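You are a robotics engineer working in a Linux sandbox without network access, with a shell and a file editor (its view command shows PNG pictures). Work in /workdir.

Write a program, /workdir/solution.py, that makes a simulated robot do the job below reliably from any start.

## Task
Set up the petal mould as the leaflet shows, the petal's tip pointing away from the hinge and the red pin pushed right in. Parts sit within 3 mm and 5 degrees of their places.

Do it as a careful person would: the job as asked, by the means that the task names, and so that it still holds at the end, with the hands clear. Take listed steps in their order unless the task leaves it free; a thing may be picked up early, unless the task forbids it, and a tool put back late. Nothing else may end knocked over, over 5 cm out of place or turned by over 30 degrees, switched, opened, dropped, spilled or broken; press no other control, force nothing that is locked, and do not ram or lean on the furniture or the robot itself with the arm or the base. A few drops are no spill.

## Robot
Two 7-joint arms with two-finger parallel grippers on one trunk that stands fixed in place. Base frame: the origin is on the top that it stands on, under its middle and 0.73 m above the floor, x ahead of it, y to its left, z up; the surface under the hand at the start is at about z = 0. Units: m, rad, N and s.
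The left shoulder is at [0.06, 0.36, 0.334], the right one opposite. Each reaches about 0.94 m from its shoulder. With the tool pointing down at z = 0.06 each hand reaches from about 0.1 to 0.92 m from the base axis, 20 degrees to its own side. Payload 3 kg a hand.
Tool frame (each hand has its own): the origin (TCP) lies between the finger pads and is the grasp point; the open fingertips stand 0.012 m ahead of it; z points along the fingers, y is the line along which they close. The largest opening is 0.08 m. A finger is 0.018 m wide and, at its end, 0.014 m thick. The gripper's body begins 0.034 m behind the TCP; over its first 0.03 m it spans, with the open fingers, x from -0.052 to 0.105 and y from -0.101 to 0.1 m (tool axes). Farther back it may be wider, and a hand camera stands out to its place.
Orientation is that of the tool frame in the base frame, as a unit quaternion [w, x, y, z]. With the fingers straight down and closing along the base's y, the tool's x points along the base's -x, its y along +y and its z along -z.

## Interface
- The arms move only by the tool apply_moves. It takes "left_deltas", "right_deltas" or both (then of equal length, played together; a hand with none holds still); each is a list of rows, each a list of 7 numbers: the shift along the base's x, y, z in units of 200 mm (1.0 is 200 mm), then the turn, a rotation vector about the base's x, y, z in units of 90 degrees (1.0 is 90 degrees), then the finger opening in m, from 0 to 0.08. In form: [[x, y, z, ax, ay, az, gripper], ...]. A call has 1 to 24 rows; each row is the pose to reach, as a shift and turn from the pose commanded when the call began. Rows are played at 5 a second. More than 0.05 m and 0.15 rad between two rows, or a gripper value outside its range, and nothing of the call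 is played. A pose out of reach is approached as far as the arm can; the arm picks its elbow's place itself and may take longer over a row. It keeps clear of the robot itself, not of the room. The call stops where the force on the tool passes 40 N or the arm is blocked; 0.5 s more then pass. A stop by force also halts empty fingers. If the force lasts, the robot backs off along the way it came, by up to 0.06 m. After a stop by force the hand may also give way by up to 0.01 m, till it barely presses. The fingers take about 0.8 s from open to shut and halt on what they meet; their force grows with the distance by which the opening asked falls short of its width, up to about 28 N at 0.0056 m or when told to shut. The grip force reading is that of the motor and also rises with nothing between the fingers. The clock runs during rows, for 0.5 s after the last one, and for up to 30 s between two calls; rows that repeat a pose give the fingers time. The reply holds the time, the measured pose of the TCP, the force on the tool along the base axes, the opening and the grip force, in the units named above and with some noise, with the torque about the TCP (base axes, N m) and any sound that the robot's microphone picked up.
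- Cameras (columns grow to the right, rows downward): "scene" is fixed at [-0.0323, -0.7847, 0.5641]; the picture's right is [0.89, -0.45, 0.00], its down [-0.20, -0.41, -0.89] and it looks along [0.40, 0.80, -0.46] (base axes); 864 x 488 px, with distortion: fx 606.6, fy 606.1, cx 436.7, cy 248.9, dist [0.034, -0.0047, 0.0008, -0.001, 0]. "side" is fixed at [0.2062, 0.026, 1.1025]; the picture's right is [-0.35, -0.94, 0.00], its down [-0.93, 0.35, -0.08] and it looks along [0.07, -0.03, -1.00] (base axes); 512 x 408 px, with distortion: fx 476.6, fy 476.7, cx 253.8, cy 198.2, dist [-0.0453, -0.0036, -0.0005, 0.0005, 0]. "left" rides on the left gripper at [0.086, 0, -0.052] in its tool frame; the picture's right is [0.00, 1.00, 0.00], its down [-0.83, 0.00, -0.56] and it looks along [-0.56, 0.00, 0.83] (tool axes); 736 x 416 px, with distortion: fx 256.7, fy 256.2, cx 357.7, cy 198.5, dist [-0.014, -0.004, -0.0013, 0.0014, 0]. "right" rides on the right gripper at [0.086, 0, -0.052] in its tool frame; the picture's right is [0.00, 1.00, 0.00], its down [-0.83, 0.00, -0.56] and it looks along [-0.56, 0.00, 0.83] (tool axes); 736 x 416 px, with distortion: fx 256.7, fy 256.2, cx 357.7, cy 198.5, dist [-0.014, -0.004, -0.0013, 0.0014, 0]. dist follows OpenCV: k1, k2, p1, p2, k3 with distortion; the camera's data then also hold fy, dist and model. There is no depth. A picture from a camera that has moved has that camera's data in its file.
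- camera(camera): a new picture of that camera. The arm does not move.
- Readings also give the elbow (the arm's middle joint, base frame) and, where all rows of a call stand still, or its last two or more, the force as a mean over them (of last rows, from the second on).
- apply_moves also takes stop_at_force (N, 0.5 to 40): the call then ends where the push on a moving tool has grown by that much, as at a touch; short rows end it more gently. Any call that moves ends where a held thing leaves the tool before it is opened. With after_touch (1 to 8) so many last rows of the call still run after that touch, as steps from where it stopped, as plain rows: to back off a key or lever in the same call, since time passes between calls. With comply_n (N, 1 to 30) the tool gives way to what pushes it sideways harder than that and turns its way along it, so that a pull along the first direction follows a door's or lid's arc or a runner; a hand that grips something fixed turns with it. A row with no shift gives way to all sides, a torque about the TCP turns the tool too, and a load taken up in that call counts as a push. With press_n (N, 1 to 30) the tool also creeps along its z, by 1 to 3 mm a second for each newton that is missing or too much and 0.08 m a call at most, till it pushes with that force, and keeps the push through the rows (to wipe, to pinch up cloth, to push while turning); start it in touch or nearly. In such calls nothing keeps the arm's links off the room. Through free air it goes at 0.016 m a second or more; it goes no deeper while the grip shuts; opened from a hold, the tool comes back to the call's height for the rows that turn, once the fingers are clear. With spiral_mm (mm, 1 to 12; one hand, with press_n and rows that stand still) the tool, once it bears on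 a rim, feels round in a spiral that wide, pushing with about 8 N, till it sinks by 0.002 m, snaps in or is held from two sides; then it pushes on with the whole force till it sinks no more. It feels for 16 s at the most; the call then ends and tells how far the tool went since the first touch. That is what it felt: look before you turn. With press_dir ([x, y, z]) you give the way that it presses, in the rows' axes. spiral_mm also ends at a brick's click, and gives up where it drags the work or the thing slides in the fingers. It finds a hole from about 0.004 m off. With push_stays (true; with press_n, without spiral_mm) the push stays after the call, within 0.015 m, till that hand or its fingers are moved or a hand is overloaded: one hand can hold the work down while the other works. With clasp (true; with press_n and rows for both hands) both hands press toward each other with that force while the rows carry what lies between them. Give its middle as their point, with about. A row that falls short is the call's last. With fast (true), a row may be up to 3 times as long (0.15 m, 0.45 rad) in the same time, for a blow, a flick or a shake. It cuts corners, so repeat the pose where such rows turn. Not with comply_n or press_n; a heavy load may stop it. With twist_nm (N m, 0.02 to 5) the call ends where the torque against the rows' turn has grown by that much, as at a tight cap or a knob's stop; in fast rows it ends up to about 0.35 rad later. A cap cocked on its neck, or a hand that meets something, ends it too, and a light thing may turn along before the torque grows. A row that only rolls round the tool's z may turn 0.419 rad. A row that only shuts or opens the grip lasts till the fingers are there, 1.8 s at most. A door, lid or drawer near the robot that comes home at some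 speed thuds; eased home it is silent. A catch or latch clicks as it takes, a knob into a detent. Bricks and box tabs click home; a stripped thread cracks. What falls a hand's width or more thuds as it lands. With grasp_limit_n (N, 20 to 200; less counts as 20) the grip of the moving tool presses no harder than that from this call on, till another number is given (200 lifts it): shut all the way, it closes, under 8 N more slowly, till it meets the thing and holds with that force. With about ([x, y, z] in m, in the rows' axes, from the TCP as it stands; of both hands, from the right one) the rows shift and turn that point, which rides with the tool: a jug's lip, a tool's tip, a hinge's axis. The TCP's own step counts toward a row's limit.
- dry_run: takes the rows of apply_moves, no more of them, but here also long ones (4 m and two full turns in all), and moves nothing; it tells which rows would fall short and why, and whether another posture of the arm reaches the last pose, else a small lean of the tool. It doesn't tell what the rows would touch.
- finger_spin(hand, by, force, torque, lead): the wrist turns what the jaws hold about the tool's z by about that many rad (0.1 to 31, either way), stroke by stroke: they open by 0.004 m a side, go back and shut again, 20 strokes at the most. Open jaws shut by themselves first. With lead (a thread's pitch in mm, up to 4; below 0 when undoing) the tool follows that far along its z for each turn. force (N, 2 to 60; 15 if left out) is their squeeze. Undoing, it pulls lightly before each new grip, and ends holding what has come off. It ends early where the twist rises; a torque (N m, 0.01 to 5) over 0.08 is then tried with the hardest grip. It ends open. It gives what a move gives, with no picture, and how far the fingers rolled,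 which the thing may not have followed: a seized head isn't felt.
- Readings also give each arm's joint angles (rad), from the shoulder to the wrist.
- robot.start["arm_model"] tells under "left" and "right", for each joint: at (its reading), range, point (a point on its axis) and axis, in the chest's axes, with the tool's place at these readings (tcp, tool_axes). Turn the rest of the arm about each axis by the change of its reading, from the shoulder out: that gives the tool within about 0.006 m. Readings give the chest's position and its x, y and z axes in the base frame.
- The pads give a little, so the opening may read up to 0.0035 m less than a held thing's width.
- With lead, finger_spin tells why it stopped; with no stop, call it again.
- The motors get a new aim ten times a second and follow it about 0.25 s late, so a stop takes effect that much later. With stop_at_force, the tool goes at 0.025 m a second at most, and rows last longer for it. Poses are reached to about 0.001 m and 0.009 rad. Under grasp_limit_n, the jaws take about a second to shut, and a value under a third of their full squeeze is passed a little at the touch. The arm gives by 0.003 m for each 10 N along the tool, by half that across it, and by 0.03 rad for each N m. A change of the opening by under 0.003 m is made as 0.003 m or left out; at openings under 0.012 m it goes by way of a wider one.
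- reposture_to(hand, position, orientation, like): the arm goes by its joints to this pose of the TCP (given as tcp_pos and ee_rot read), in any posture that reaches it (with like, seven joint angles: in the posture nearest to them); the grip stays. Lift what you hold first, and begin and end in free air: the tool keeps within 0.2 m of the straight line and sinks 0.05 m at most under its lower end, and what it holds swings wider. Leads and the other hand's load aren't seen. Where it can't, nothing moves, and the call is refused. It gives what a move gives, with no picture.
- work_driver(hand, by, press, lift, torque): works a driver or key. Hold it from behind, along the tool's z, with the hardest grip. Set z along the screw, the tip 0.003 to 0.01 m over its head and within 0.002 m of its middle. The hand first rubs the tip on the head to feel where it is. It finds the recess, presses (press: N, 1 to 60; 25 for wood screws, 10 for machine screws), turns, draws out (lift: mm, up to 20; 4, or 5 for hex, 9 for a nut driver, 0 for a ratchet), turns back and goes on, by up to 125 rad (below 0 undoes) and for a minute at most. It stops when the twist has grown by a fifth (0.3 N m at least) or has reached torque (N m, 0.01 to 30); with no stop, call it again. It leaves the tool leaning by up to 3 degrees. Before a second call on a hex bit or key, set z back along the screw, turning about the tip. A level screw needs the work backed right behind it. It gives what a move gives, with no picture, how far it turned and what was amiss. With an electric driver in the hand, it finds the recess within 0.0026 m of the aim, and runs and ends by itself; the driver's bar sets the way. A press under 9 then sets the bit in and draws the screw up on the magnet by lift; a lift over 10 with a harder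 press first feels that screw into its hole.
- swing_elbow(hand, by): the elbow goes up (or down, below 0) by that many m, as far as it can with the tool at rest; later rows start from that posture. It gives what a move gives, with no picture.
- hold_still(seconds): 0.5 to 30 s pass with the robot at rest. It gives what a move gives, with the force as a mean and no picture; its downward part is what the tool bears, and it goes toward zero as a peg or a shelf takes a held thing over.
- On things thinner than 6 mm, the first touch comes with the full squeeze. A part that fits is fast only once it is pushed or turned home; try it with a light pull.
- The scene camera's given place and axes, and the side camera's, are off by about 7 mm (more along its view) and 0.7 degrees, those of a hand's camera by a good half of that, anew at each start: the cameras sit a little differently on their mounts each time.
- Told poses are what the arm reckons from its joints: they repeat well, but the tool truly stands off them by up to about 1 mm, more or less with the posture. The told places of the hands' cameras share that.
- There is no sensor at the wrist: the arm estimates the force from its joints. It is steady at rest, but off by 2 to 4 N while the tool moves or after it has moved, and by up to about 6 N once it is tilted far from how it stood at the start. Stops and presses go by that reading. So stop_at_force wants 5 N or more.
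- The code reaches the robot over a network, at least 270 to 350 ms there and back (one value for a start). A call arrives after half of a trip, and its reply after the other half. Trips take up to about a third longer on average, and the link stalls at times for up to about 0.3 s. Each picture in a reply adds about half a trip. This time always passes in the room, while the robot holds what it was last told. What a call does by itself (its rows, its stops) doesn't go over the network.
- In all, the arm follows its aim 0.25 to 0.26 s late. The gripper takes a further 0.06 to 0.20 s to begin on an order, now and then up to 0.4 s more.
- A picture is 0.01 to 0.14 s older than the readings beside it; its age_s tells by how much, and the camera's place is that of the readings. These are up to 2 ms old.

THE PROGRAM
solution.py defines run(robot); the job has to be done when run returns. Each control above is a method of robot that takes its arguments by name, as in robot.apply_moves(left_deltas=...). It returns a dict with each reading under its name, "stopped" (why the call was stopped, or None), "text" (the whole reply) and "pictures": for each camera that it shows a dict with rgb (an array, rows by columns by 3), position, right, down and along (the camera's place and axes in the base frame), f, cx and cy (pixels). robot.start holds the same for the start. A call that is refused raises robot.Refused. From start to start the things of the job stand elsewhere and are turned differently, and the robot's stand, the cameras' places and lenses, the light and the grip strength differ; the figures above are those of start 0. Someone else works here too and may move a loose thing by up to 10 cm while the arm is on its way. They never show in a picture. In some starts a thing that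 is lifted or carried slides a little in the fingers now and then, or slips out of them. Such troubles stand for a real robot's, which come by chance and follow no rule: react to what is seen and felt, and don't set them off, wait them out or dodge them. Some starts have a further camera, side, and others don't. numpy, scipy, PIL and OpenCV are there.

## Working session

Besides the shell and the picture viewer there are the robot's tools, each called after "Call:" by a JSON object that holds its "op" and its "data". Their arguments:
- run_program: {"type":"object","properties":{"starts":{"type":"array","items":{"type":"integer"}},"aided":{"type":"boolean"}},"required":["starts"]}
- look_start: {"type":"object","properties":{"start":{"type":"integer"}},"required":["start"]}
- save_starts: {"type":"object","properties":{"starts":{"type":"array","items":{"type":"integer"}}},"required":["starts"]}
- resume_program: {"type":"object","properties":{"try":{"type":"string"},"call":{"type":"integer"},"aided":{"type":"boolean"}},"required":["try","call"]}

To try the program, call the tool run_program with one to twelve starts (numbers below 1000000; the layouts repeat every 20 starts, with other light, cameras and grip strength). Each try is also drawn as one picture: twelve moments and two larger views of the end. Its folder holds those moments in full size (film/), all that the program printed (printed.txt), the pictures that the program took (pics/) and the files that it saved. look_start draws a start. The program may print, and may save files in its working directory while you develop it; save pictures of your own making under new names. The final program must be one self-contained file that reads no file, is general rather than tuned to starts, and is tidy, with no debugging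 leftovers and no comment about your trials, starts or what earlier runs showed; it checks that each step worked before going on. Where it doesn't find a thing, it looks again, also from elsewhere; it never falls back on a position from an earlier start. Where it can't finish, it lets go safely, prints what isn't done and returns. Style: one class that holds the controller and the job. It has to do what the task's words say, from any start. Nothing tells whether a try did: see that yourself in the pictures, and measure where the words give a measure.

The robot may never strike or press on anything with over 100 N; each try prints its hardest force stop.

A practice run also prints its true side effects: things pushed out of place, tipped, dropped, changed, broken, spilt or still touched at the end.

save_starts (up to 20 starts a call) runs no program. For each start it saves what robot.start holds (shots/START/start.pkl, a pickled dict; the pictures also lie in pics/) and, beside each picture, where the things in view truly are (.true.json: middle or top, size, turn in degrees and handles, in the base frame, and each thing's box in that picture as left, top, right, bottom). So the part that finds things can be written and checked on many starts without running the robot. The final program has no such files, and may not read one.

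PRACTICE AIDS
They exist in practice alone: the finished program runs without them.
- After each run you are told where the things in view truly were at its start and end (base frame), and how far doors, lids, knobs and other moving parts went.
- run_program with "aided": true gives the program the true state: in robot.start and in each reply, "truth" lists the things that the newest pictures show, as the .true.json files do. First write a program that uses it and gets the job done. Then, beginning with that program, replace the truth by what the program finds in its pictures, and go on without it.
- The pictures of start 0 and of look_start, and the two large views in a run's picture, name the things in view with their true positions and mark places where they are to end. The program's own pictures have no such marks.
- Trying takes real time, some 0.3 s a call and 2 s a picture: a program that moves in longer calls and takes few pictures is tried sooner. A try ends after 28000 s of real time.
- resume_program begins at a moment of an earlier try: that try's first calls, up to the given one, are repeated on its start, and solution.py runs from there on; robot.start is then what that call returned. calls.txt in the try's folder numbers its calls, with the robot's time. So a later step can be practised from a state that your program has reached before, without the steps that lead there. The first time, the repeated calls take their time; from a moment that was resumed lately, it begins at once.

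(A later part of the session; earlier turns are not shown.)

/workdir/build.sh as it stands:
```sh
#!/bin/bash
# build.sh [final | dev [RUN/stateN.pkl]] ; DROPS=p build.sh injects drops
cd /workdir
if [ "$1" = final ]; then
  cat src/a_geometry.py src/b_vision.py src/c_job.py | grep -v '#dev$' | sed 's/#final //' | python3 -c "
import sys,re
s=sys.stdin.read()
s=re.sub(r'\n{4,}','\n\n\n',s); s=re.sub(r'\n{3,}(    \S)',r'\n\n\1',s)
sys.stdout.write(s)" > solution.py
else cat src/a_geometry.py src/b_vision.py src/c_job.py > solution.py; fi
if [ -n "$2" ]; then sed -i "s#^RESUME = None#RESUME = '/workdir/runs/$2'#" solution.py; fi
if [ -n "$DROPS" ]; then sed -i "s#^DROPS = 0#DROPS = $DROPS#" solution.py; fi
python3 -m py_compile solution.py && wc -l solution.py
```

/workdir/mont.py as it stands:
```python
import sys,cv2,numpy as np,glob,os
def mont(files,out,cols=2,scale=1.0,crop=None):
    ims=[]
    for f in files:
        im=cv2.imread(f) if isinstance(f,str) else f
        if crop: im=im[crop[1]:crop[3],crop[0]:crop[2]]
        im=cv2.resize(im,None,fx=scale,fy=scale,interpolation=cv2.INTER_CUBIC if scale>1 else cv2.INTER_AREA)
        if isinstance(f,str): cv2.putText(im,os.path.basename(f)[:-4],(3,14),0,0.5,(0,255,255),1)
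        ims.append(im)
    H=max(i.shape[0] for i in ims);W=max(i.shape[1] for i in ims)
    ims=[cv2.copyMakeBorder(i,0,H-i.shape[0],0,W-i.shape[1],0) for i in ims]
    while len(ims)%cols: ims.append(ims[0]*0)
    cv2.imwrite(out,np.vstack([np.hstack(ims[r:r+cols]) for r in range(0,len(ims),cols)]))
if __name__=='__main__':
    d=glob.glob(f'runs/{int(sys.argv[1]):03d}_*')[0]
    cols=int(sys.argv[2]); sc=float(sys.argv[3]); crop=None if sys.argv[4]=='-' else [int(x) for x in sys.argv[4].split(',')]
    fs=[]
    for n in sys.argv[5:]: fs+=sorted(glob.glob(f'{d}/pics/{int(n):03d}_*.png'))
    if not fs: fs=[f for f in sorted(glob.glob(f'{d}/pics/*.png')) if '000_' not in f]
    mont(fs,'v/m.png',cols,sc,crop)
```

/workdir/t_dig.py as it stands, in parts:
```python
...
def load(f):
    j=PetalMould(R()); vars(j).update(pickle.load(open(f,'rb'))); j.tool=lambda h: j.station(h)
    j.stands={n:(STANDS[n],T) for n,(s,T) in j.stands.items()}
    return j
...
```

Call:
{"op": "run_program", "data": {"starts": [123,140,141,142,144,145,147,149,151,153,154,159]}}

```text
start 123: the program ran to its end; ended at 619 s after 283 calls; force stops 0; side effects: none; picture: runs/039_start123/film.png
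truly, at the start (base frame, m): drain grid middle [0.365, 0.27, 0.023], turned -90.0 degrees; wire sieve plate middle [0.365, -0.31, 0.022], turned -90.0 degrees; petal deckle middle [0.51, 0.326, 0.019], turned 134.0 degrees; petal plunger middle [0.393, 0.107, 0.033], turned 119.0 degrees; press lever middle [0.463, -0.294, 0.03], turned 66.0 degrees; hinge pin middle [0.452, -0.12, 0.027], turned -90.0 degrees; iron weight middle [0.413, -0.02, 0.022], turned 148.0 degrees; petal mould leaflet middle [0.627, -0.009, 0.133], turned -90.0 degrees
truly, at the end (base frame, m): drain grid middle [0.275, -0.02, 0.033], turned -90.0 degrees; wire sieve plate middle [0.275, -0.02, 0.04], turned -90.0 degrees; petal deckle middle [0.275, -0.019, 0.053], turned -90.0 degrees; petal plunger middle [0.274, -0.02, 0.067], turned -90.0 degrees; press lever middle [0.274, -0.008, 0.112], turned -90.0 degrees; hinge pin middle [0.27, 0.085, 0.102], turned -90.0 degrees; iron weight middle [0.275, -0.101, 0.123], turned 92.0 degrees; mould base middle [0.275, -0.015, 0.063], turned -90.0 degrees; blue craft board middle [0.35, -0.02, 0.014], turned -90.0 degrees; petal mould leaflet middle [0.627, -0.009, 0.133], turned -90.0 degrees

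start 140: the program ran to its end; ended at 661 s after 306 calls; force stops 0; side effects: none; picture: runs/039_start140/film.png
truly, at the start (base frame, m): drain grid middle [0.365, 0.32, 0.023], turned -90.0 degrees; wire sieve plate middle [0.365, -0.26, 0.022], turned -90.0 degrees; petal deckle middle [0.527, 0.335, 0.018], turned 148.0 degrees; petal plunger middle [0.424, 0.034, 0.033], turned 84.0 degrees; press lever middle [0.433, -0.343, 0.03], turned -84.0 degrees; hinge pin middle [0.452, -0.07, 0.027], turned -90.0 degrees; iron weight middle [0.387, -0.123, 0.022], turned 161.0 degrees; petal mould leaflet middle [0.625, 0.03, 0.133], turned -90.0 degrees; blue craft board middle [0.35, 0.03, 0.014], turned -90.0 degrees
truly, at the end (base frame, m): drain grid middle [0.275, 0.03, 0.033], turned -90.0 degrees; wire sieve plate middle [0.275, 0.029, 0.04], turned -90.0 degrees; petal deckle middle [0.276, 0.029, 0.053], turned -90.0 degrees; petal plunger middle [0.276, 0.029, 0.067], turned -89.0 degrees; press lever middle [0.275, 0.043, 0.112], turned -90.0 degrees; hinge pin middle [0.27, 0.135, 0.102], turned -90.0 degrees; iron weight middle [0.275, -0.05, 0.123], turned 68.0 degrees; mould base middle [0.275, 0.035, 0.063], turned -90.0 degrees; blue craft board middle [0.35, 0.03, 0.014], turned -90.0 degrees; petal mould leaflet middle [0.625, 0.03, 0.133], turned -90.0 degrees

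start 141: the program ran to its end; ended at 697 s after 326 calls; force stops 0; side effects: none; picture: runs/039_start141/film.png
truly, at the start (base frame, m): drain grid middle [0.365, 0.32, 0.023], turned -90.0 degrees; wire sieve plate middle [0.365, -0.26, 0.022], turned -90.0 degrees; petal deckle middle [0.489, 0.36, 0.019], turned 126.0 degrees; petal plunger middle [0.435, 0.101, 0.033], turned 167.0 degrees; press lever middle [0.527, -0.269, 0.03], turned 179.0 degrees; hinge pin middle [0.452, -0.07, 0.027], turned -90.0 degrees; iron weight middle [0.485, 0.226, 0.022], turned 119.0 degrees; petal mould leaflet middle [0.625, 0.03, 0.133], turned -90.0 degrees; blue craft board middle [0.35, 0.03, 0.014], turned -90.0 degrees
truly, at the end (base frame, m): drain grid middle [0.275, 0.03, 0.033], turned -90.0 degrees; wire sieve plate middle [0.276, 0.031, 0.04], turned -90.0 degrees; petal deckle middle [0.274, 0.031, 0.053], turned -90.0 degrees; petal plunger middle [0.274, 0.031, 0.067], turned -89.0 degrees; press lever middle [0.274, 0.043, 0.112], turned -90.0 degrees; hinge pin middle [0.27, 0.135, 0.102], turned -90.0 degrees; iron weight middle [0.275, -0.051, 0.123], turned -97.0 degrees; mould base middle [0.275, 0.035, 0.063], turned -90.0 degrees; blue craft board middle [0.35, 0.03, 0.014], turned -90.0 degrees; petal mould leaflet middle [0.622, 0.06, 0.133], turned -92.0 degrees

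start 142: the program ran to its end; ended at 522 s after 247 calls; force stops 0; side effects: none; picture: runs/039_start142/film.png
truly, at the start (base frame, m): drain grid middle [0.365, 0.32, 0.023], turned -90.0 degrees; wire sieve plate middle [0.365, -0.26, 0.022], turned -90.0 degrees; petal deckle middle [0.525, 0.361, 0.018], turned -39.0 degrees; petal plunger middle [0.313, 0.206, 0.033], turned -173.0 degrees; press lever middle [0.492, -0.315, 0.03], turned -135.0 degrees; hinge pin middle [0.452, -0.07, 0.027], turned -90.0 degrees; iron weight middle [0.39, 0.01, 0.022], turned 81.0 degrees; petal mould leaflet middle [0.628, 0.001, 0.133], turned -91.0 degrees; blue craft board middle [0.35, 0.03, 0.014], turned -90.0 degrees; mould base middle [0.275, 0.035, 0.063], turned -90.0 degrees
truly, at the end (base frame, m): drain grid middle [0.275, 0.031, 0.033], turned -90.0 degrees; wire sieve plate middle [0.275, 0.03, 0.04], turned -90.0 degrees; petal deckle middle [0.274, 0.031, 0.053], turned -90.0 degrees; petal plunger middle [0.274, 0.031, 0.067], turned -90.0 degrees; press lever middle [0.275, 0.043, 0.112], turned -90.0 degrees; hinge pin middle [0.27, 0.135, 0.102], turned -90.0 degrees; iron weight middle [0.276, -0.051, 0.123], turned 20.0 degrees; mould base middle [0.275, 0.035, 0.063], turned -90.0 degrees; blue craft board middle [0.35, 0.03, 0.014], turned -90.0 degrees; petal mould leaflet middle [0.628, 0.001, 0.133], turned -91.0 degrees

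start 144: the program ran to its end; ended at 567 s after 258 calls; force stops 0; side effects: none; picture: runs/039_start144/film.png
truly, at the start (base frame, m): drain grid middle [0.365, 0.32, 0.023], turned -90.0 degrees; wire sieve plate middle [0.365, -0.26, 0.022], turned -90.0 degrees; petal deckle middle [0.469, 0.322, 0.019], turned 100.0 degrees; petal plunger middle [0.424, 0.127, 0.033], turned -64.0 degrees; press lever middle [0.447, -0.333, 0.03], turned 106.0 degrees; hinge pin middle [0.452, -0.07, 0.027], turned -90.0 degrees; iron weight middle [0.389, -0.128, 0.022], turned -14.0 degrees; petal mould leaflet middle [0.625, 0.03, 0.133], turned -90.0 degrees; blue craft board middle [0.35, 0.03, 0.014], turned -90.0 degrees
truly, at the end (base frame, m): drain grid middle [0.275, 0.03, 0.033], turned -90.0 degrees; wire sieve plate middle [0.275, 0.03, 0.04], turned -90.0 degrees; petal deckle middle [0.276, 0.03, 0.053], turned -90.0 degrees; petal plunger middle [0.276, 0.03, 0.067], turned -91.0 degrees; press lever middle [0.276, 0.043, 0.112], turned -90.0 degrees; hinge pin middle [0.27, 0.135, 0.102], turned -90.0 degrees; iron weight middle [0.275, -0.05, 0.123], turned -13.0 degrees; blue craft board middle [0.35, 0.03, 0.014], turned -90.0 degrees; mould base middle [0.275, 0.035, 0.063], turned -90.0 degrees; petal mould leaflet middle [0.625, 0.03, 0.133], turned -90.0 degrees

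start 145: the program ran to its end; ended at 561 s after 251 calls; force stops 0; side effects: none; picture: runs/039_start145/film.png
truly, at the start (base frame, m): drain grid middle [0.365, 0.32, 0.023], turned -90.0 degrees; wire sieve plate middle [0.365, -0.26, 0.022], turned -90.0 degrees; petal deckle middle [0.478, 0.338, 0.019], turned 46.0 degrees; petal plunger middle [0.413, 0.148, 0.033], turned -117.0 degrees; press lever middle [0.48, -0.205, 0.03], turned 76.0 degrees; hinge pin middle [0.452, -0.07, 0.027], turned -90.0 degrees; iron weight middle [0.416, -0.01, 0.022], turned -99.0 degrees; petal mould leaflet middle [0.625, 0.03, 0.133], turned -90.0 degrees; blue craft board middle [0.35, 0.03, 0.014], turned -90.0 degrees; mould base middle [0.275, 0.035, 0.063], turned -90.0 degrees
truly, at the end (base frame, m): drain grid middle [0.275, 0.03, 0.033], turned 90.0 degrees; wire sieve plate middle [0.275, 0.03, 0.04], turned -90.0 degrees; petal deckle middle [0.276, 0.031, 0.053], turned -90.0 degrees; petal plunger middle [0.276, 0.031, 0.067], turned -91.0 degrees; press lever middle [0.275, 0.042, 0.112], turned -90.0 degrees; hinge pin middle [0.269, 0.134, 0.102], turned -90.0 degrees; iron weight middle [0.275, -0.052, 0.123], turned -161.0 degrees; mould base middle [0.275, 0.035, 0.063], turned -90.0 degrees; blue craft board middle [0.35, 0.03, 0.014], turned -90.0 degrees; petal mould leaflet middle [0.625, 0.03, 0.133], turned -90.0 degrees

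start 147: the program ran to its end; ended at 603 s after 277 calls; force stops 0; side effects: none; picture: runs/039_start147/film.png
truly, at the start (base frame, m): drain grid middle [0.365, 0.32, 0.023], turned -90.0 degrees; wire sieve plate middle [0.365, -0.26, 0.022], turned -90.0 degrees; petal deckle middle [0.498, 0.392, 0.019], turned -46.0 degrees; petal plunger middle [0.439, 0.075, 0.033], turned 55.0 degrees; press lever middle [0.479, -0.334, 0.03], turned 93.0 degrees; hinge pin middle [0.452, -0.07, 0.027], turned -90.0 degrees; iron weight middle [0.431, 0.24, 0.022], turned -94.0 degrees; petal mould leaflet middle [0.625, 0.03, 0.133], turned -90.0 degrees; blue craft board middle [0.35, 0.03, 0.014], turned -90.0 degrees; mould base middle [0.275, 0.035, 0.063], turned -90.0 degrees
truly, at the end (base frame, m): drain grid middle [0.275, 0.03, 0.033], turned 90.0 degrees; wire sieve plate middle [0.275, 0.031, 0.04], turned -90.0 degrees; petal deckle middle [0.276, 0.03, 0.053], turned -90.0 degrees; petal plunger middle [0.276, 0.029, 0.067], turned -91.0 degrees; press lever middle [0.275, 0.043, 0.112], turned -90.0 degrees; hinge pin middle [0.27, 0.134, 0.102], turned -90.0 degrees; iron weight middle [0.275, -0.051, 0.123], turned -153.0 degrees; mould base middle [0.275, 0.035, 0.063], turned -90.0 degrees; blue craft board middle [0.35, 0.03, 0.014], turned -90.0 degrees; petal mould leaflet middle [0.625, 0.03, 0.133], turned -90.0 degrees

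start 149: the program ran to its end; ended at 539 s after 243 calls; force stops 0; side effects: none; picture: runs/039_start149/film.png
truly, at the start (base frame, m): drain grid middle [0.365, 0.32, 0.023], turned -90.0 degrees; wire sieve plate middle [0.365, -0.26, 0.022], turned -90.0 degrees; petal deckle middle [0.512, 0.379, 0.019], turned -45.0 degrees; petal plunger middle [0.408, 0.165, 0.033], turned 69.0 degrees; press lever middle [0.527, -0.308, 0.029], turned 2.0 degrees; hinge pin middle [0.452, -0.07, 0.027], turned -90.0 degrees; iron weight middle [0.402, -0.146, 0.022], turned 74.0 degrees; petal mould leaflet middle [0.625, 0.03, 0.133], turned -90.0 degrees; blue craft board middle [0.35, 0.03, 0.014], turned -90.0 degrees; mould base middle [0.275, 0.035, 0.063], turned -90.0 degrees
truly, at the end (base frame, m): drain grid middle [0.275, 0.031, 0.033], turned -90.0 degrees; wire sieve plate middle [0.275, 0.031, 0.04], turned -90.0 degrees; petal deckle middle [0.276, 0.03, 0.053], turned -90.0 degrees; petal plunger middle [0.276, 0.03, 0.067], turned -91.0 degrees; press lever middle [0.275, 0.042, 0.112], turned -90.0 degrees; hinge pin middle [0.27, 0.135, 0.102], turned -90.0 degrees; iron weight middle [0.275, -0.051, 0.123], turned -139.0 degrees; mould base middle [0.275, 0.035, 0.063], turned -90.0 degrees; blue craft board middle [0.35, 0.03, 0.014], turned -90.0 degrees; petal mould leaflet middle [0.625, 0.03, 0.133], turned -90.0 degrees

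start 151: the program ran to its end; ended at 473 s after 216 calls; force stops 0; side effects: none; picture: runs/039_start151/film.png
truly, at the start (base frame, m): drain grid middle [0.365, 0.32, 0.023], turned -90.0 degrees; wire sieve plate middle [0.365, -0.26, 0.022], turned -90.0 degrees; petal deckle middle [0.49, 0.38, 0.019], turned 39.0 degrees; petal plunger middle [0.45, 0.052, 0.033], turned 33.0 degrees; press lever middle [0.463, -0.307, 0.03], turned 91.0 degrees; hinge pin middle [0.452, -0.07, 0.027], turned -90.0 degrees; iron weight middle [0.41, -0.137, 0.022], turned 121.0 degrees; petal mould leaflet middle [0.63, 0.005, 0.133], turned -90.0 degrees; blue craft board middle [0.35, 0.03, 0.014], turned -90.0 degrees; mould base middle [0.275, 0.035, 0.063], turned -90.0 degrees
truly, at the end (base frame, m): drain grid middle [0.274, 0.03, 0.033], turned -90.0 degrees; wire sieve plate middle [0.275, 0.03, 0.04], turned -90.0 degrees; petal deckle middle [0.276, 0.031, 0.053], turned -90.0 degrees; petal plunger middle [0.275, 0.031, 0.067], turned -90.0 degrees; press lever middle [0.275, 0.043, 0.112], turned -90.0 degrees; hinge pin middle [0.27, 0.135, 0.102], turned -90.0 degrees; iron weight middle [0.274, -0.051, 0.123], turned 35.0 degrees; mould base middle [0.275, 0.035, 0.063], turned -90.0 degrees; blue craft board middle [0.35, 0.03, 0.014], turned -90.0 degrees; petal mould leaflet middle [0.63, 0.005, 0.133], turned -90.0 degrees

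start 153: the program ran to its end; ended at 538 s after 254 calls; force stops 0; side effects: none; picture: runs/039_start153/film.png
truly, at the start (base frame, m): drain grid middle [0.365, 0.32, 0.023], turned -90.0 degrees; wire sieve plate middle [0.365, -0.26, 0.022], turned -90.0 degrees; petal deckle middle [0.494, 0.335, 0.019], turned -96.0 degrees; petal plunger middle [0.408, 0.082, 0.033], turned -51.0 degrees; press lever middle [0.437, -0.345, 0.03], turned 78.0 degrees; hinge pin middle [0.452, -0.07, 0.027], turned -90.0 degrees; iron weight middle [0.394, -0.023, 0.022], turned -180.0 degrees; petal mould leaflet middle [0.631, 0.028, 0.133], turned -90.0 degrees; blue craft board middle [0.35, 0.03, 0.014], turned -90.0 degrees; mould base middle [0.275, 0.035, 0.063], turned -90.0 degrees
truly, at the end (base frame, m): drain grid middle [0.275, 0.031, 0.033], turned -90.0 degrees; wire sieve plate middle [0.276, 0.031, 0.04], turned -90.0 degrees; petal deckle middle [0.276, 0.031, 0.053], turned -90.0 degrees; petal plunger middle [0.275, 0.03, 0.067], turned -91.0 degrees; press lever middle [0.275, 0.042, 0.112], turned -90.0 degrees; hinge pin middle [0.27, 0.135, 0.102], turned -90.0 degrees; iron weight middle [0.275, -0.051, 0.123], turned 122.0 degrees; mould base middle [0.275, 0.035, 0.063], turned -90.0 degrees; blue craft board middle [0.35, 0.03, 0.014], turned -90.0 degrees; petal mould leaflet middle [0.631, 0.028, 0.133], turned -90.0 degrees

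start 154: the program ran to its end; ended at 694 s after 325 calls; force stops 0; side effects: none; picture: runs/039_start154/film.png
truly, at the start (base frame, m): drain grid middle [0.365, 0.32, 0.023], turned -90.0 degrees; wire sieve plate middle [0.365, -0.26, 0.022], turned -90.0 degrees; petal deckle middle [0.486, 0.326, 0.019], turned 51.0 degrees; petal plunger middle [0.45, 0.13, 0.033], turned -90.0 degrees; press lever middle [0.465, -0.247, 0.03], turned -90.0 degrees; hinge pin middle [0.452, -0.07, 0.027], turned -90.0 degrees; iron weight middle [0.487, -0.011, 0.022], turned -70.0 degrees; petal mould leaflet middle [0.625, 0.03, 0.133], turned -90.0 degrees; blue craft board middle [0.35, 0.03, 0.014], turned -90.0 degrees; mould base middle [0.275, 0.035, 0.063], turned -90.0 degrees
truly, at the end (base frame, m): drain grid middle [0.275, 0.031, 0.033], turned 90.0 degrees; wire sieve plate middle [0.275, 0.031, 0.04], turned -90.0 degrees; petal deckle middle [0.276, 0.031, 0.053], turned -90.0 degrees; petal plunger middle [0.276, 0.031, 0.067], turned -91.0 degrees; press lever middle [0.275, 0.043, 0.112], turned -90.0 degrees; hinge pin middle [0.27, 0.136, 0.102], turned -90.0 degrees; iron weight middle [0.274, -0.05, 0.123], turned -153.0 degrees; mould base middle [0.275, 0.035, 0.063], turned -90.0 degrees; blue craft board middle [0.35, 0.03, 0.014], turned -90.0 degrees; petal mould leaflet middle [0.625, 0.03, 0.133], turned -90.0 degrees

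start 159: the program ran to its end; ended at 629 s after 298 calls; force stops 0; side effects: none; picture: runs/039_start159/film.png
truly, at the start (base frame, m): drain grid middle [0.365, 0.37, 0.023], turned -90.0 degrees; wire sieve plate middle [0.365, -0.21, 0.022], turned -90.0 degrees; petal deckle middle [0.51, 0.423, 0.019], turned -75.0 degrees; petal plunger middle [0.447, 0.114, 0.033], turned 53.0 degrees; press lever middle [0.426, -0.271, 0.03], turned 85.0 degrees; hinge pin middle [0.452, -0.02, 0.027], turned -90.0 degrees; iron weight middle [0.379, 0.009, 0.022], turned -164.0 degrees; petal mould leaflet middle [0.625, 0.08, 0.133], turned -90.0 degrees; blue craft board middle [0.35, 0.08, 0.014], turned -90.0 degrees; mould base middle [0.275, 0.085, 0.063], turned -90.0 degrees
truly, at the end (base frame, m): drain grid middle [0.276, 0.08, 0.033], turned 90.0 degrees; wire sieve plate middle [0.276, 0.079, 0.04], turned -90.0 degrees; petal deckle middle [0.276, 0.081, 0.053], turned -90.0 degrees; petal plunger middle [0.276, 0.081, 0.067], turned -91.0 degrees; press lever middle [0.275, 0.093, 0.112], turned -90.0 degrees; hinge pin middle [0.27, 0.185, 0.102], turned -89.0 degrees; iron weight middle [0.275, -0.001, 0.123], turned 148.0 degrees; mould base middle [0.275, 0.085, 0.063], turned -90.0 degrees; blue craft board middle [0.35, 0.08, 0.014], turned -90.0 degrees; petal mould leaflet middle [0.625, 0.08, 0.133], turned -90.0 degrees
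```

View /workdir/runs/039_start141/film.png

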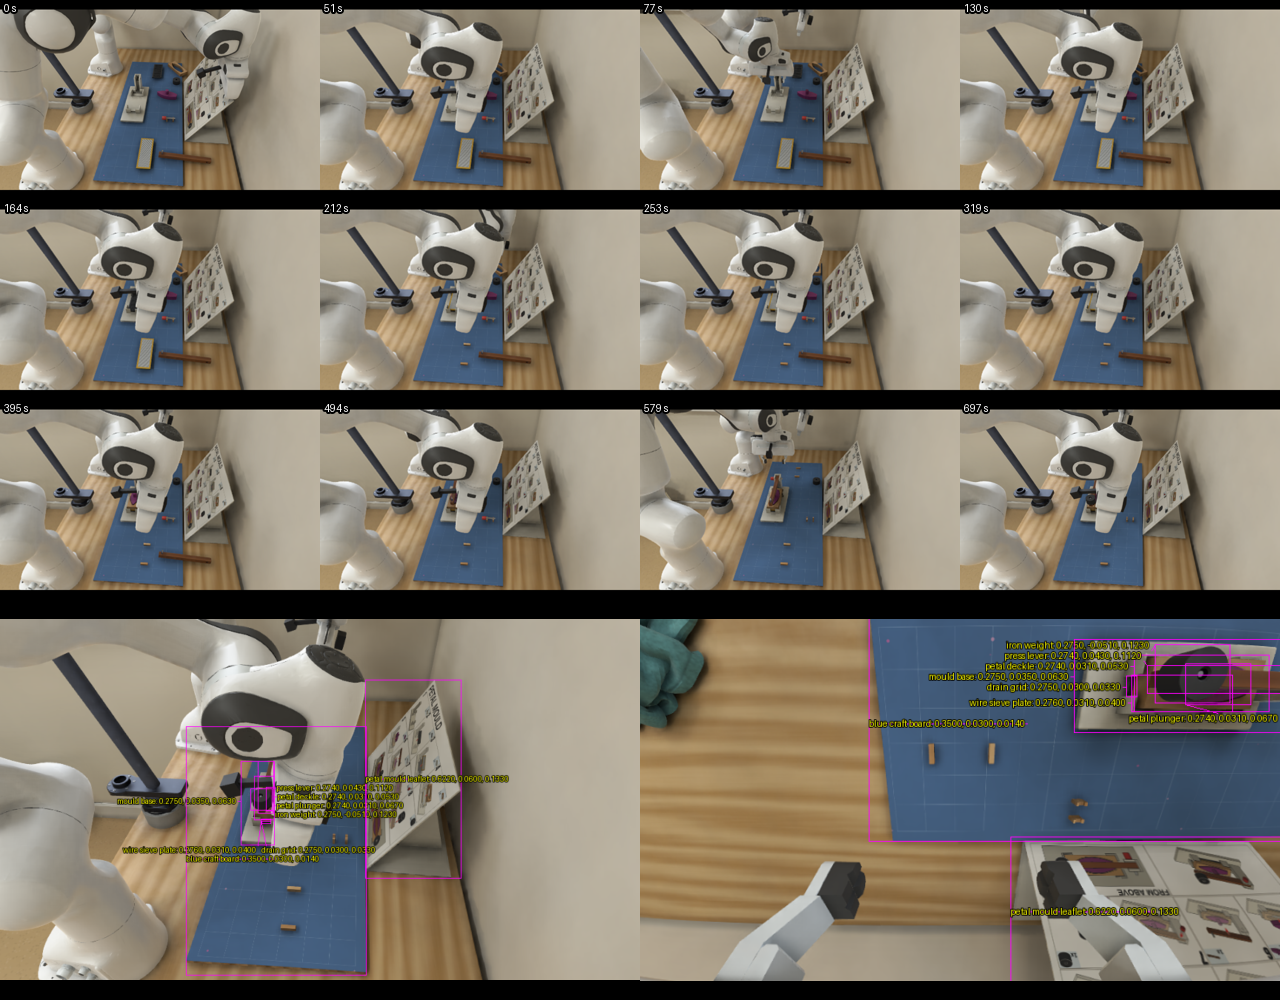

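```bash
cd /workdir; ls runs/039_start141 runs/039_start141/film; head -c 1500 runs/039_start141/calls.txt; cat runs/039_start141/printed.txt; ls runs/039_start141/pics | wc -l
```

```text
runs/039_start141:
calls.txt
film
film.png
pics
printed.txt
solution.py

runs/039_start141/film:
00_0s.png
01_51s.png
02_77s.png
03_130s.png
04_164s.png
05_212s.png
06_253s.png
07_319s.png
08_395s.png
09_494s.png
10_579s.png
11_697s.png
1 2.1 s apply_moves
2 5.4 s apply_moves
3 7.0 s reposture_to
4 9.1 s reposture_to
5 9.4 s camera
6 9.9 s camera
7 41.1 s reposture_to
8 42.2 s reposture_to
9 42.5 s camera
10 46.4 s apply_moves
11 46.7 s camera
12 51.2 s apply_moves
13 51.5 s camera
14 66.1 s apply_moves
15 68.2 s reposture_to
16 68.5 s camera
17 72.3 s apply_moves
18 72.7 s camera
19 77.2 s apply_moves
20 77.5 s camera
21 92.6 s apply_moves
22 94.8 s reposture_to
23 95.1 s camera
24 95.6 s camera
25 115.6 s apply_moves
26 115.9 s camera
27 117.9 s apply_moves
28 118.3 s camera
29 123.2 s apply_moves
30 125.1 s apply_moves
31 127.7 s apply_moves
32 128.0 s camera
33 130.3 s apply_moves
34 131.9 s apply_moves
35 134.0 s apply_moves
36 137.4 s apply_moves
37 139.0 s apply_moves
38 139.4 s camera
39 147.2 s apply_moves
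40 147.5 s camera
41 149.7 s apply_moves
42 152.0 s apply_moves
43 152.3 s camera
44 153.9 s apply_moves
45 155.7 s apply_moves
46 157.0 s apply_moves
47 158.8 s apply_moves
48 159.1 s camera
49 161.7 s apply_moves
50 163.8 s reposture_to
51 164.1 s camera
52 164.6 s camera
53 169.7 s apply_moves
54 170.0 s camera
55 172.1 s apply_moves
56 172.4 s camera
57 176.1 s apply_moves
58 178.0 s apply_moves
59 180.6 s apply_moves
60 180.9 s camera
61 183.2 s apply_moves
62 184.8 s apply_moves
63 188.3 s apply_moves
64 188.6 s camera
65 191.1 s apply_moves
66 191.4 s camera
67 193.4 s apply_moves
68 195.6 s apply_moves
69 195.9 s camera
70 197.5 s apply_moves
71 199.3 s apply_moves
72 200.7 s apply_moves
7210
```

```bash
cd /workdir && cat > raw.py <<'EOF'
"""raw.py RUN t0 t1 [cols scale]: the run's pictures between two clock times"""
import sys,glob,cv2,json,numpy as np
from mont import mont
d='runs/'+sys.argv[1]; t0,t1=map(float,sys.argv[2:4]); cols=int(sys.argv[4]) if len(sys.argv)>4 else 4; sc=float(sys.argv[5]) if len(sys.argv)>5 else 0.5
cams=[(int(l.split()[0]),float(l.split()[1])) for l in open(d+'/calls.txt') if 'camera' in l]
pics=[f for f in sorted(glob.glob(d+'/pics/*.png'),key=lambda f:int(f.split('/')[-1].split('_')[0])) if '/000_' not in f][-len(cams):]
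ims=[]
for (n,t),f in zip(cams,pics):
    if t0<=t<=t1:
        im=cv2.resize(cv2.imread(f),None,fx=sc,fy=sc,interpolation=cv2.INTER_AREA); j=json.load(open(f[:-4]+'.json'))
        cv2.putText(im,f'{n} {t:.0f}s {f.split("_")[-1][0]} {np.round(np.array(j["position"])*1000).astype(int)}',(3,14),0,0.45,(0,255,255),1); ims.append(im)
mont(ims,'v/m.png',cols)
EOF
python3 raw.py 039_start141 393 496
```

```text
(no output)
```

View /workdir/v/m.png

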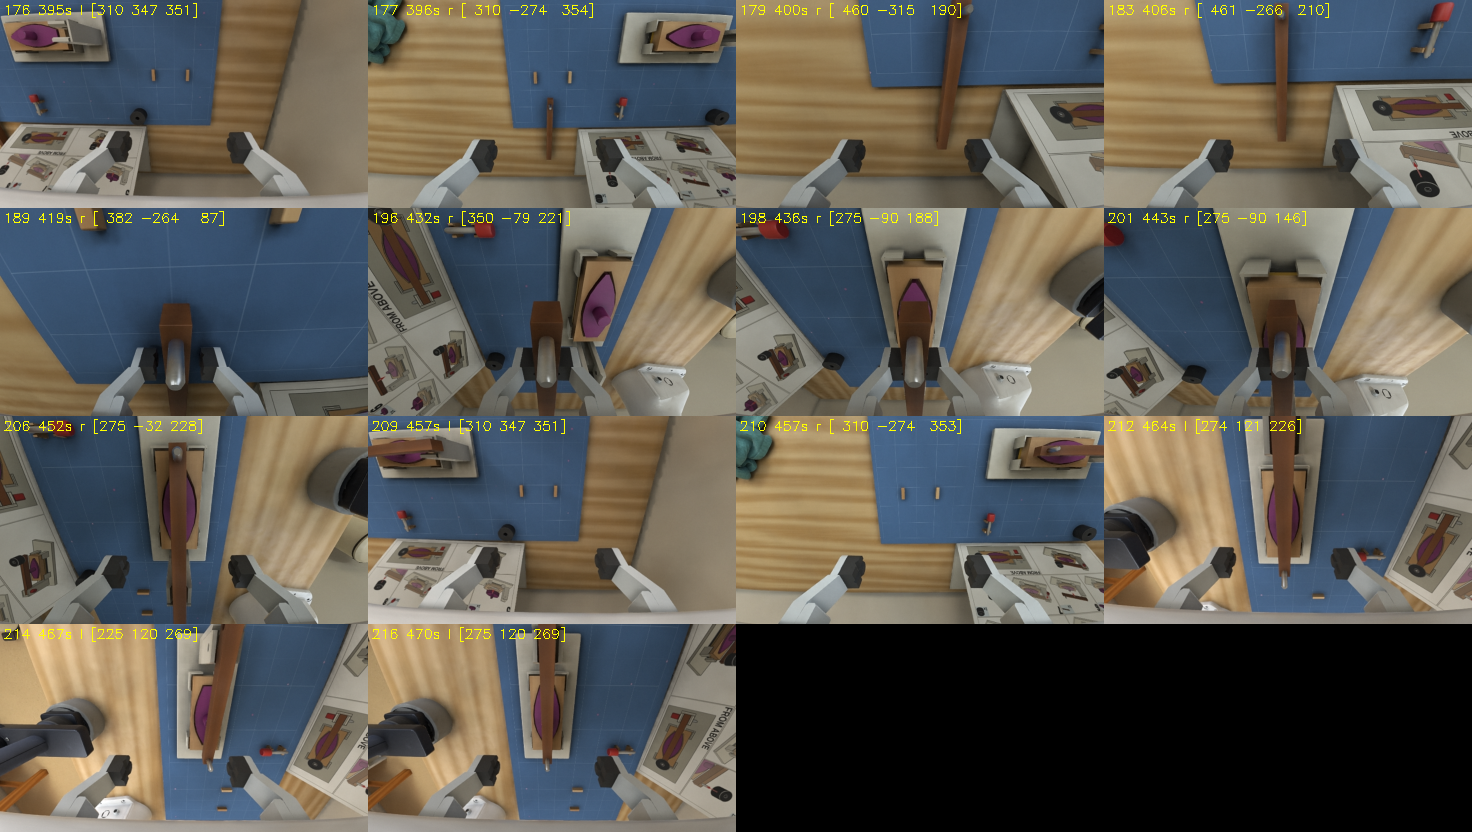

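```bash
cd /workdir && ./build.sh && python3 -c "
import json,glob
for t in json.load(open(glob.glob('shots/1/pics/*scene.true.json')[0]))['things']:
    if 'leaflet' in t['name']: print(t)
"; python3 raw.py 039_start141 399 437 2 1
```

```text
1821 solution.py
{'name': 'petal mould leaflet', 'centre': [0.625, 0.03, 0.133], 'size': [0.42, 0.193, 0.265], 'yaw': -90.0, 'tilt': 0, 'foot_top_z': [0.0, 0.265], 'box': [451, 97, 582, 348]}
```

View /workdir/v/m.png

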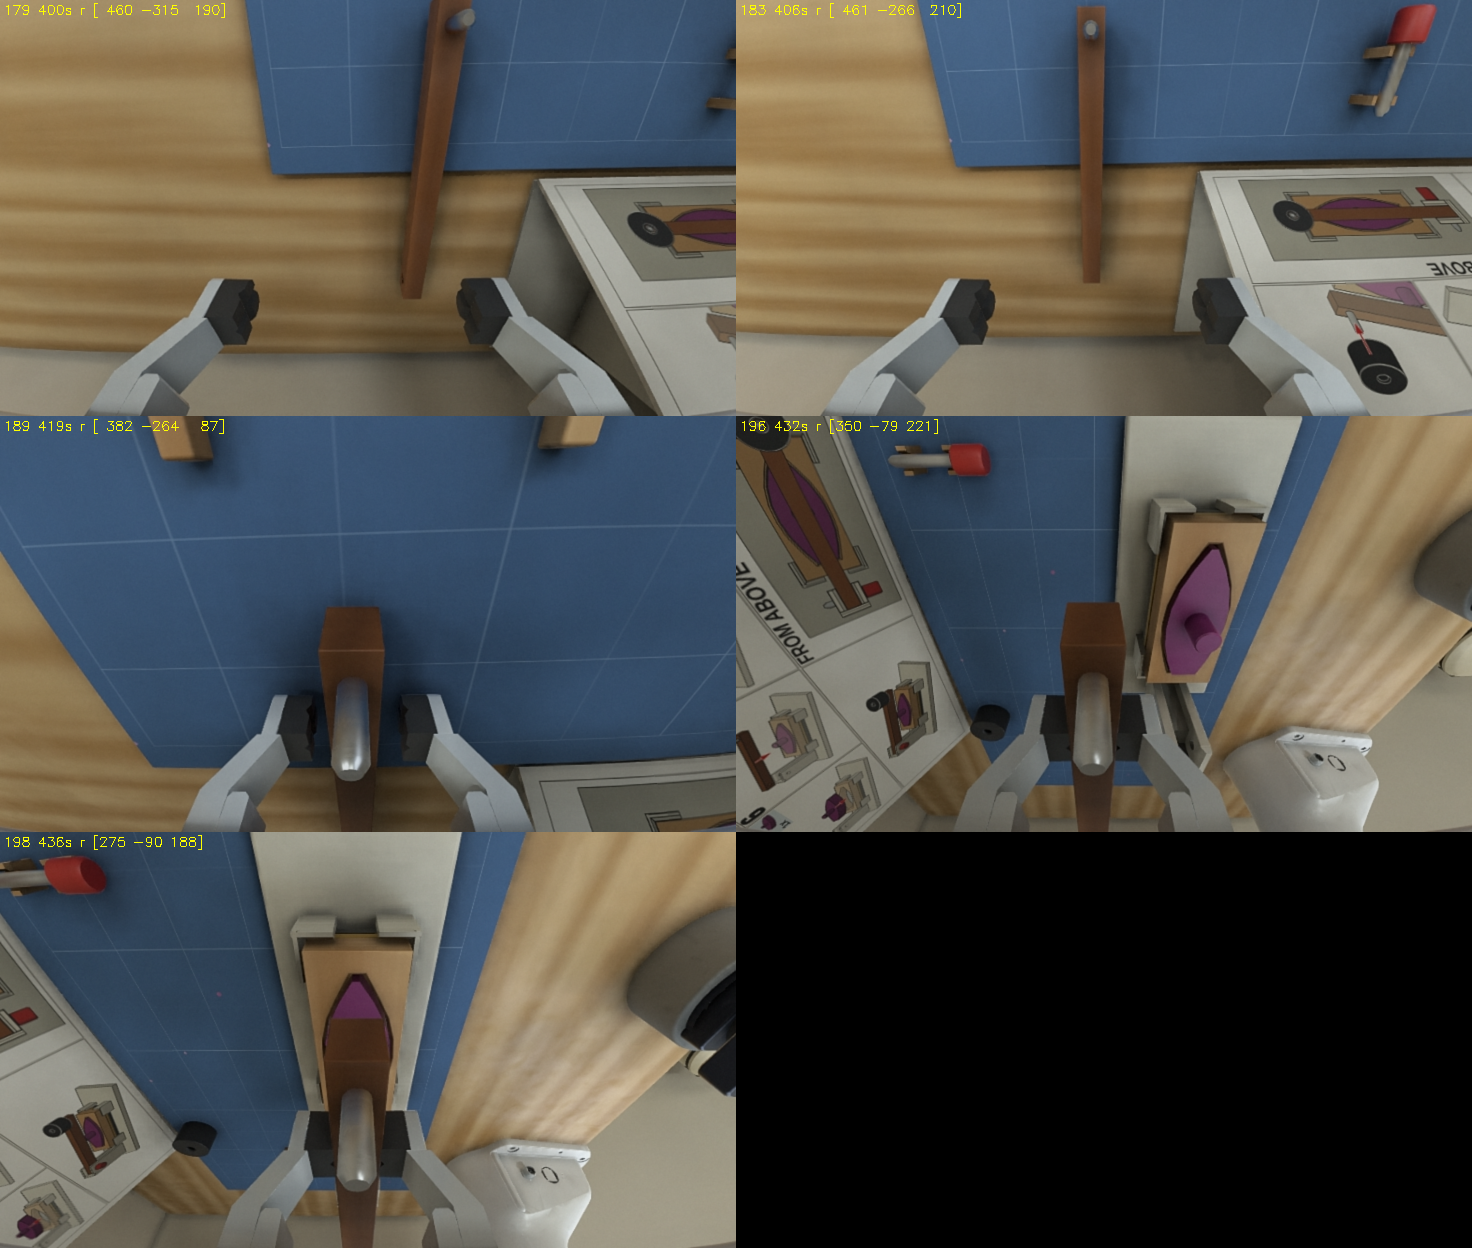

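Call:
{"op": "run_program", "data": {"starts": [141]}}

```text
start 141: the program ran to its end; ended at 711 s after 341 calls; force stops 0; side effects: none; picture: runs/040_start141/film.png
truly, at the start (base frame, m): drain grid middle [0.365, 0.32, 0.023], turned -90.0 degrees; wire sieve plate middle [0.365, -0.26, 0.022], turned -90.0 degrees; petal deckle middle [0.489, 0.36, 0.019], turned 126.0 degrees; petal plunger middle [0.435, 0.101, 0.033], turned 167.0 degrees; press lever middle [0.527, -0.269, 0.03], turned 179.0 degrees; hinge pin middle [0.452, -0.07, 0.027], turned -90.0 degrees; iron weight middle [0.485, 0.226, 0.022], turned 119.0 degrees; petal mould leaflet middle [0.625, 0.03, 0.133], turned -90.0 degrees; blue craft board middle [0.35, 0.03, 0.014], turned -90.0 degrees
truly, at the end (base frame, m): drain grid middle [0.275, 0.03, 0.033], turned 90.0 degrees; wire sieve plate middle [0.275, 0.03, 0.04], turned -90.0 degrees; petal deckle middle [0.274, 0.031, 0.053], turned -90.0 degrees; petal plunger middle [0.274, 0.031, 0.067], turned -89.0 degrees; press lever middle [0.274, 0.043, 0.112], turned -90.0 degrees; hinge pin middle [0.27, 0.135, 0.102], turned -90.0 degrees; iron weight middle [0.275, -0.051, 0.123], turned -128.0 degrees; mould base middle [0.275, 0.035, 0.063], turned -90.0 degrees; blue craft board middle [0.35, 0.03, 0.014], turned -90.0 degrees; petal mould leaflet middle [0.621, 0.069, 0.133], turned -91.0 degrees
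```

```bash
cd /workdir && grep -n "way lever" runs/040_start141/log.txt | head; awk '{n=substr($1,2)+0} n>=176 && n<=225' runs/040_start141/log.txt | sed -E 's/ q \[.*elbow [^;]*;//; s/, /,/g' | cut -c1-190
```

```text
211:[183 398s] way lever right [50.0, 0.0, 15.0, 180.0, 0.0, 0.0] 0.032 3.88 
235:[206 437s] way lever right [50.0, 0.0, 15.0, 180.0, 0.0, 0.0] 0.032 3.88 
280:[242 510s] way lever left [-38.0, 0.0, 15.0, 0.0, 180.0, 0.0] 0.032 4.0 
[176 388s]   move left 5 [273.7,32.0,122.7,88.9,156.1,0.2] err [-0.6,1.3,-0.1,-0.0,0.0,0.5] F [0.6,-0.1,-2.1] w 0.0286 
[177 389s]   move left 1 [273.7,31.9,122.6,88.9,156.1,0.2] err [-0.6,1.2,-0.2,-0.0,0.0,0.5] F [0.6,-0.3,-2.0] w 0.0798 
[178 392s]   move left 8 [274.6,32.0,135.7,-121.9,-122.1,-11.1] err [-0.4,0.3,0.7,0.2,-0.2,0.2] F [0.7,0.6,-0.8] w 0.0798 
[179 392s] base 179 [275.1,36.2,9.3,0.0,0.0,-90.1] rank 0.74 e 0.84 c 1.00 s 0.62
[179 392s] inspect plunger 179 [-0.7,-0.4,-0.0,0.0,0.0,1.0] rank 0.79 e 0.81 c 1.00 s 0.88 [np.float64(0.79),np.float64(0.8),np.float64(0.41)]
[180 395s]   move left 6 [274.2,32.4,210.1,-121.9,-122.1,-11.1] err [-0.8,0.7,0.1,0.2,-0.2,0.2] F [-0.1,-0.7,-2.0] w 0.0798 
[181 398s]   reposture left [0.5,0.2,-0.6,0.0,-0.1,-0.0] q [0.3,-0.5,-0.26,2.66,-0.1,1.24,0.14] ; 
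[183 398s] state saved
[183 398s] way lever right [50.0,0.0,15.0,180.0,0.0,0.0] 0.032 3.88 
[184 402s]   move right 11 [536.6,-317.1,123.2,-1.5,-169.8,-0.2] err [0.5,0.7,0.2,0.0,0.2,0.1] F [0.1,2.1,2.1] w 0.0798 
[186 404s]   move right 4 [536.7,-317.4,153.3,-1.5,-169.8,-0.2] err [0.6,0.4,0.3,0.0,0.2,0.1] F [-2.0,2.8,-1.6] w 0.0798 
[187 406s]   move right 5 [537.1,-267.1,152.6,-1.5,-169.8,-0.0] err [-0.0,0.7,-0.4,-0.1,0.2,0.1] F [-1.0,0.1,-0.9] w 0.0798 
[188 408s]   move right 4 [537.6,-267.3,142.7,-1.5,-169.8,-0.2] err [0.5,0.5,-0.3,0.0,0.2,0.1] F [0.1,0.7,1.3] w 0.0798 
[189 408s] spot lever 189 [501.0,-268.0,10.9,6.9,-0.3,178.4] rank 0.61 e 0.77 c 1.00 s 0.74 MOVED
[190 413s]   move right 1 [537.7,-267.3,142.7,-1.5,-169.8,-0.2] err [0.6,0.5,-0.3,0.0,0.2,0.1] F [-0.3,0.9,1.1] w 0.0317 
[191 415s]   move right 4 [537.4,-267.3,158.6,-1.5,-169.8,-0.2] err [0.3,0.5,-0.1,0.0,0.2,0.1] F [1.7,1.7,1.0] w 0.0317 
[192 417s]   move right 6 [467.8,-266.5,158.8,-1.8,-175.5,-0.0] err [0.5,0.8,0.1,-0.2,0.1,0.3] F [-0.6,1.8,-0.4] w 0.0317 
[193 419s]   move right 6 [467.6,-266.4,68.3,-1.8,-175.5,-0.0] err [0.3,0.9,-0.4,-0.2,0.1,0.3] F [-0.6,1.5,0.9] w 0.0317 
[194 421s]   move right 5 [464.6,-266.3,28.9,-1.8,-175.5,-0.0] err [0.4,0.9,0.1,-0.2,0.1,0.3] F [-1.0,2.9,0.9] w 0.0317 
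[195 421s] check 195 [-1.8,-0.1,-0.5,0.1,0.0,0.1] rank 0.10 e 0.54 c 0.20 s 0.63
[196 424s]   move right 4 [465.6,-266.2,27.9,-1.8,-175.5,-0.0] err [-0.4,0.9,-0.2,-0.1,0.1,0.1] F [-0.7,2.1,-0.7] w 0.0317 
[197 425s]   move right 1 [466.7,-266.3,27.9,-1.8,-175.5,-0.0] err [0.7,0.8,-0.2,-0.1,0.1,0.1] F [-1.2,1.8,0.3] w 0.0153 
[198 426s]   move right 4 [465.9,-266.0,47.6,-1.8,-175.4,-0.0] err [-0.1,1.1,-0.5,-0.1,0.2,0.1] F [0.6,2.7,0.9] w 0.0153 
[199 428s]   move right 6 [466.1,-266.5,138.0,-1.8,-175.7,-0.0] err [0.1,0.6,-0.1,-0.1,-0.1,0.1] F [-0.7,2.6,-0.1] w 0.0 stopped in row 6 (right hand): the held thing left the tool; the comm
[199 428s]    TEXT heard: thud
[200 430s]   move right 1 [466.2,-266.4,138.0,-1.8,-175.6,-0.0] err [0.1,0.1,0.0,0.0,0.1,0.0] F [-0.6,2.4,-0.2] w 0.0271 
[201 432s]   move right 5 [468.7,-266.3,177.6,-1.8,-175.6,-0.0] err [-0.4,0.2,-0.3,0.0,0.1,-0.0] F [-1.2,2.3,0.8] w 0.0271 
[202 434s]   move right 5 [469.6,-266.7,210.4,-1.8,-175.6,-0.0] err [0.5,-0.2,0.4,0.0,0.1,0.0] F [-0.4,1.3,-1.4] w 0.0271 
[203 435s]   reposture right [0.0,0.3,0.3,0.1,-0.3,0.0] q [0.37,-0.46,-0.13,2.64,0.0,1.21,0.26] ; 
[204 437s]   move right 1 [379.8,-274.7,280.3,-0.0,-165.1,0.2] err [-0.1,-0.5,0.6,0.0,0.2,-0.0] F [1.3,0.7,1.8] w 0.08 
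[206 437s] spot lever 206 [536.7,-267.0,9.1,-0.0,-0.0,178.7] rank 0.69 e 0.69 c 1.00 s 1.00 MOVED
[206 437s] state saved
[206 437s] way lever right [50.0,0.0,15.0,180.0,0.0,0.0] 0.032 3.88 
[207 445s]   move right 11 [535.4,-317.0,123.3,-1.9,-169.5,-0.7] err [-0.1,-0.1,0.3,0.4,0.4,0.0] F [-1.3,0.4,1.3] w 0.08 
[209 447s]   move right 4 [535.4,-317.4,153.0,-1.9,-169.7,-0.5] err [-0.1,-0.5,-0.0,0.2,0.3,0.0] F [-0.2,0.5,-1.8] w 0.08 
[210 449s]   move right 5 [536.4,-266.5,153.2,-1.9,-169.5,-0.5] err [-0.3,0.5,0.2,0.2,0.4,0.0] F [-0.4,1.3,1.3] w 0.08 
[211 450s]   move right 4 [536.9,-267.2,143.0,-1.9,-169.5,-0.7] err [0.2,-0.2,-0.0,0.4,0.4,0.0] F [-2.1,0.1,0.3] w 0.08 
[212 450s] spot lever 212 [502.6,-266.0,10.5,6.9,-0.2,178.7] rank 0.63 e 0.79 c 1.00 s 0.75 MOVED
[213 456s]   move right 1 [536.8,-267.1,143.0,-1.9,-169.7,-0.5] err [0.1,-0.1,-0.0,0.2,0.3,0.0] F [-2.2,0.0,0.3] w 0.0323 
[214 457s]   move right 4 [536.7,-267.3,157.6,-1.9,-169.7,-0.5] err [0.0,-0.3,0.3,0.2,0.3,0.0] F [-0.2,3.0,-0.5] w 0.0323 
[215 459s]   move right 5 [480.7,-266.0,157.6,-1.6,-175.2,-0.5] err [-0.2,-0.4,0.3,0.2,0.4,0.1] F [0.4,1.9,0.4] w 0.0323 
[216 461s]   move right 6 [480.5,-266.0,67.3,-1.6,-175.2,-0.5] err [-0.4,-0.4,0.0,0.2,0.4,0.1] F [0.3,2.9,1.5] w 0.0323 
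[217 464s]   move right 5 [477.4,-266.2,27.7,-1.6,-175.2,-0.5] err [-0.4,-0.7,0.3,0.2,0.4,0.1] F [-0.5,2.3,0.3] w 0.0323 
[218 464s] check 218 [0.2,-0.1,-0.3,-0.0,0.0,0.1] rank 0.17 e 0.53 c 0.36 s 0.67
[219 466s]   move right 1 [477.4,-266.2,27.8,-1.6,-175.2,-0.5] err [-0.4,-0.7,0.4,0.2,0.4,0.1] F [-0.5,2.2,0.2] w 0.0153 
[220 467s]   move right 4 [478.3,-265.6,47.3,-1.6,-175.1,-0.5] err [0.5,-0.1,-0.1,0.2,0.5,0.1] F [-0.3,2.5,-1.3] w 0.0153 
[221 469s]   move right 6 [477.8,-265.9,122.4,-1.6,-175.1,-0.5] err [0.0,-0.4,-0.0,0.2,0.5,0.1] F [0.9,1.8,-0.7] w 0.0153 
[222 472s]   move right 10 [380.0,-124.6,145.7,67.0,-164.5,-1.4] err [0.0,-0.6,0.0,0.1,0.3,-0.1] F [0.9,-0.4,-1.2] w 0.0153 
[223 475s]   move right 10 [350.7,17.3,169.4,126.6,-127.0,0.4] err [-0.1,-0.1,0.4,-0.2,0.1,-0.1] F [-1.3,-1.1,1.2] w 0.0153 
[224 475s] held 224 slid [-9.8,-0.7,-1.3,0.1,5.2,-0.3] rank 0.37 e 0.64 c 0.72 s 0.42
[224 475s] base 224 [274.5,35.7,9.4,-0.0,0.0,-89.9] rank 0.55 e 0.84 c 0.80 s 0.46
[225 479s]   move right 6 [274.4,7.3,145.5,-125.3,125.1,5.5] err [-0.1,-0.1,0.5,-0.2,0.1,0.3] F [-1.3,-1.1,-0.3] w 0.0153 
```

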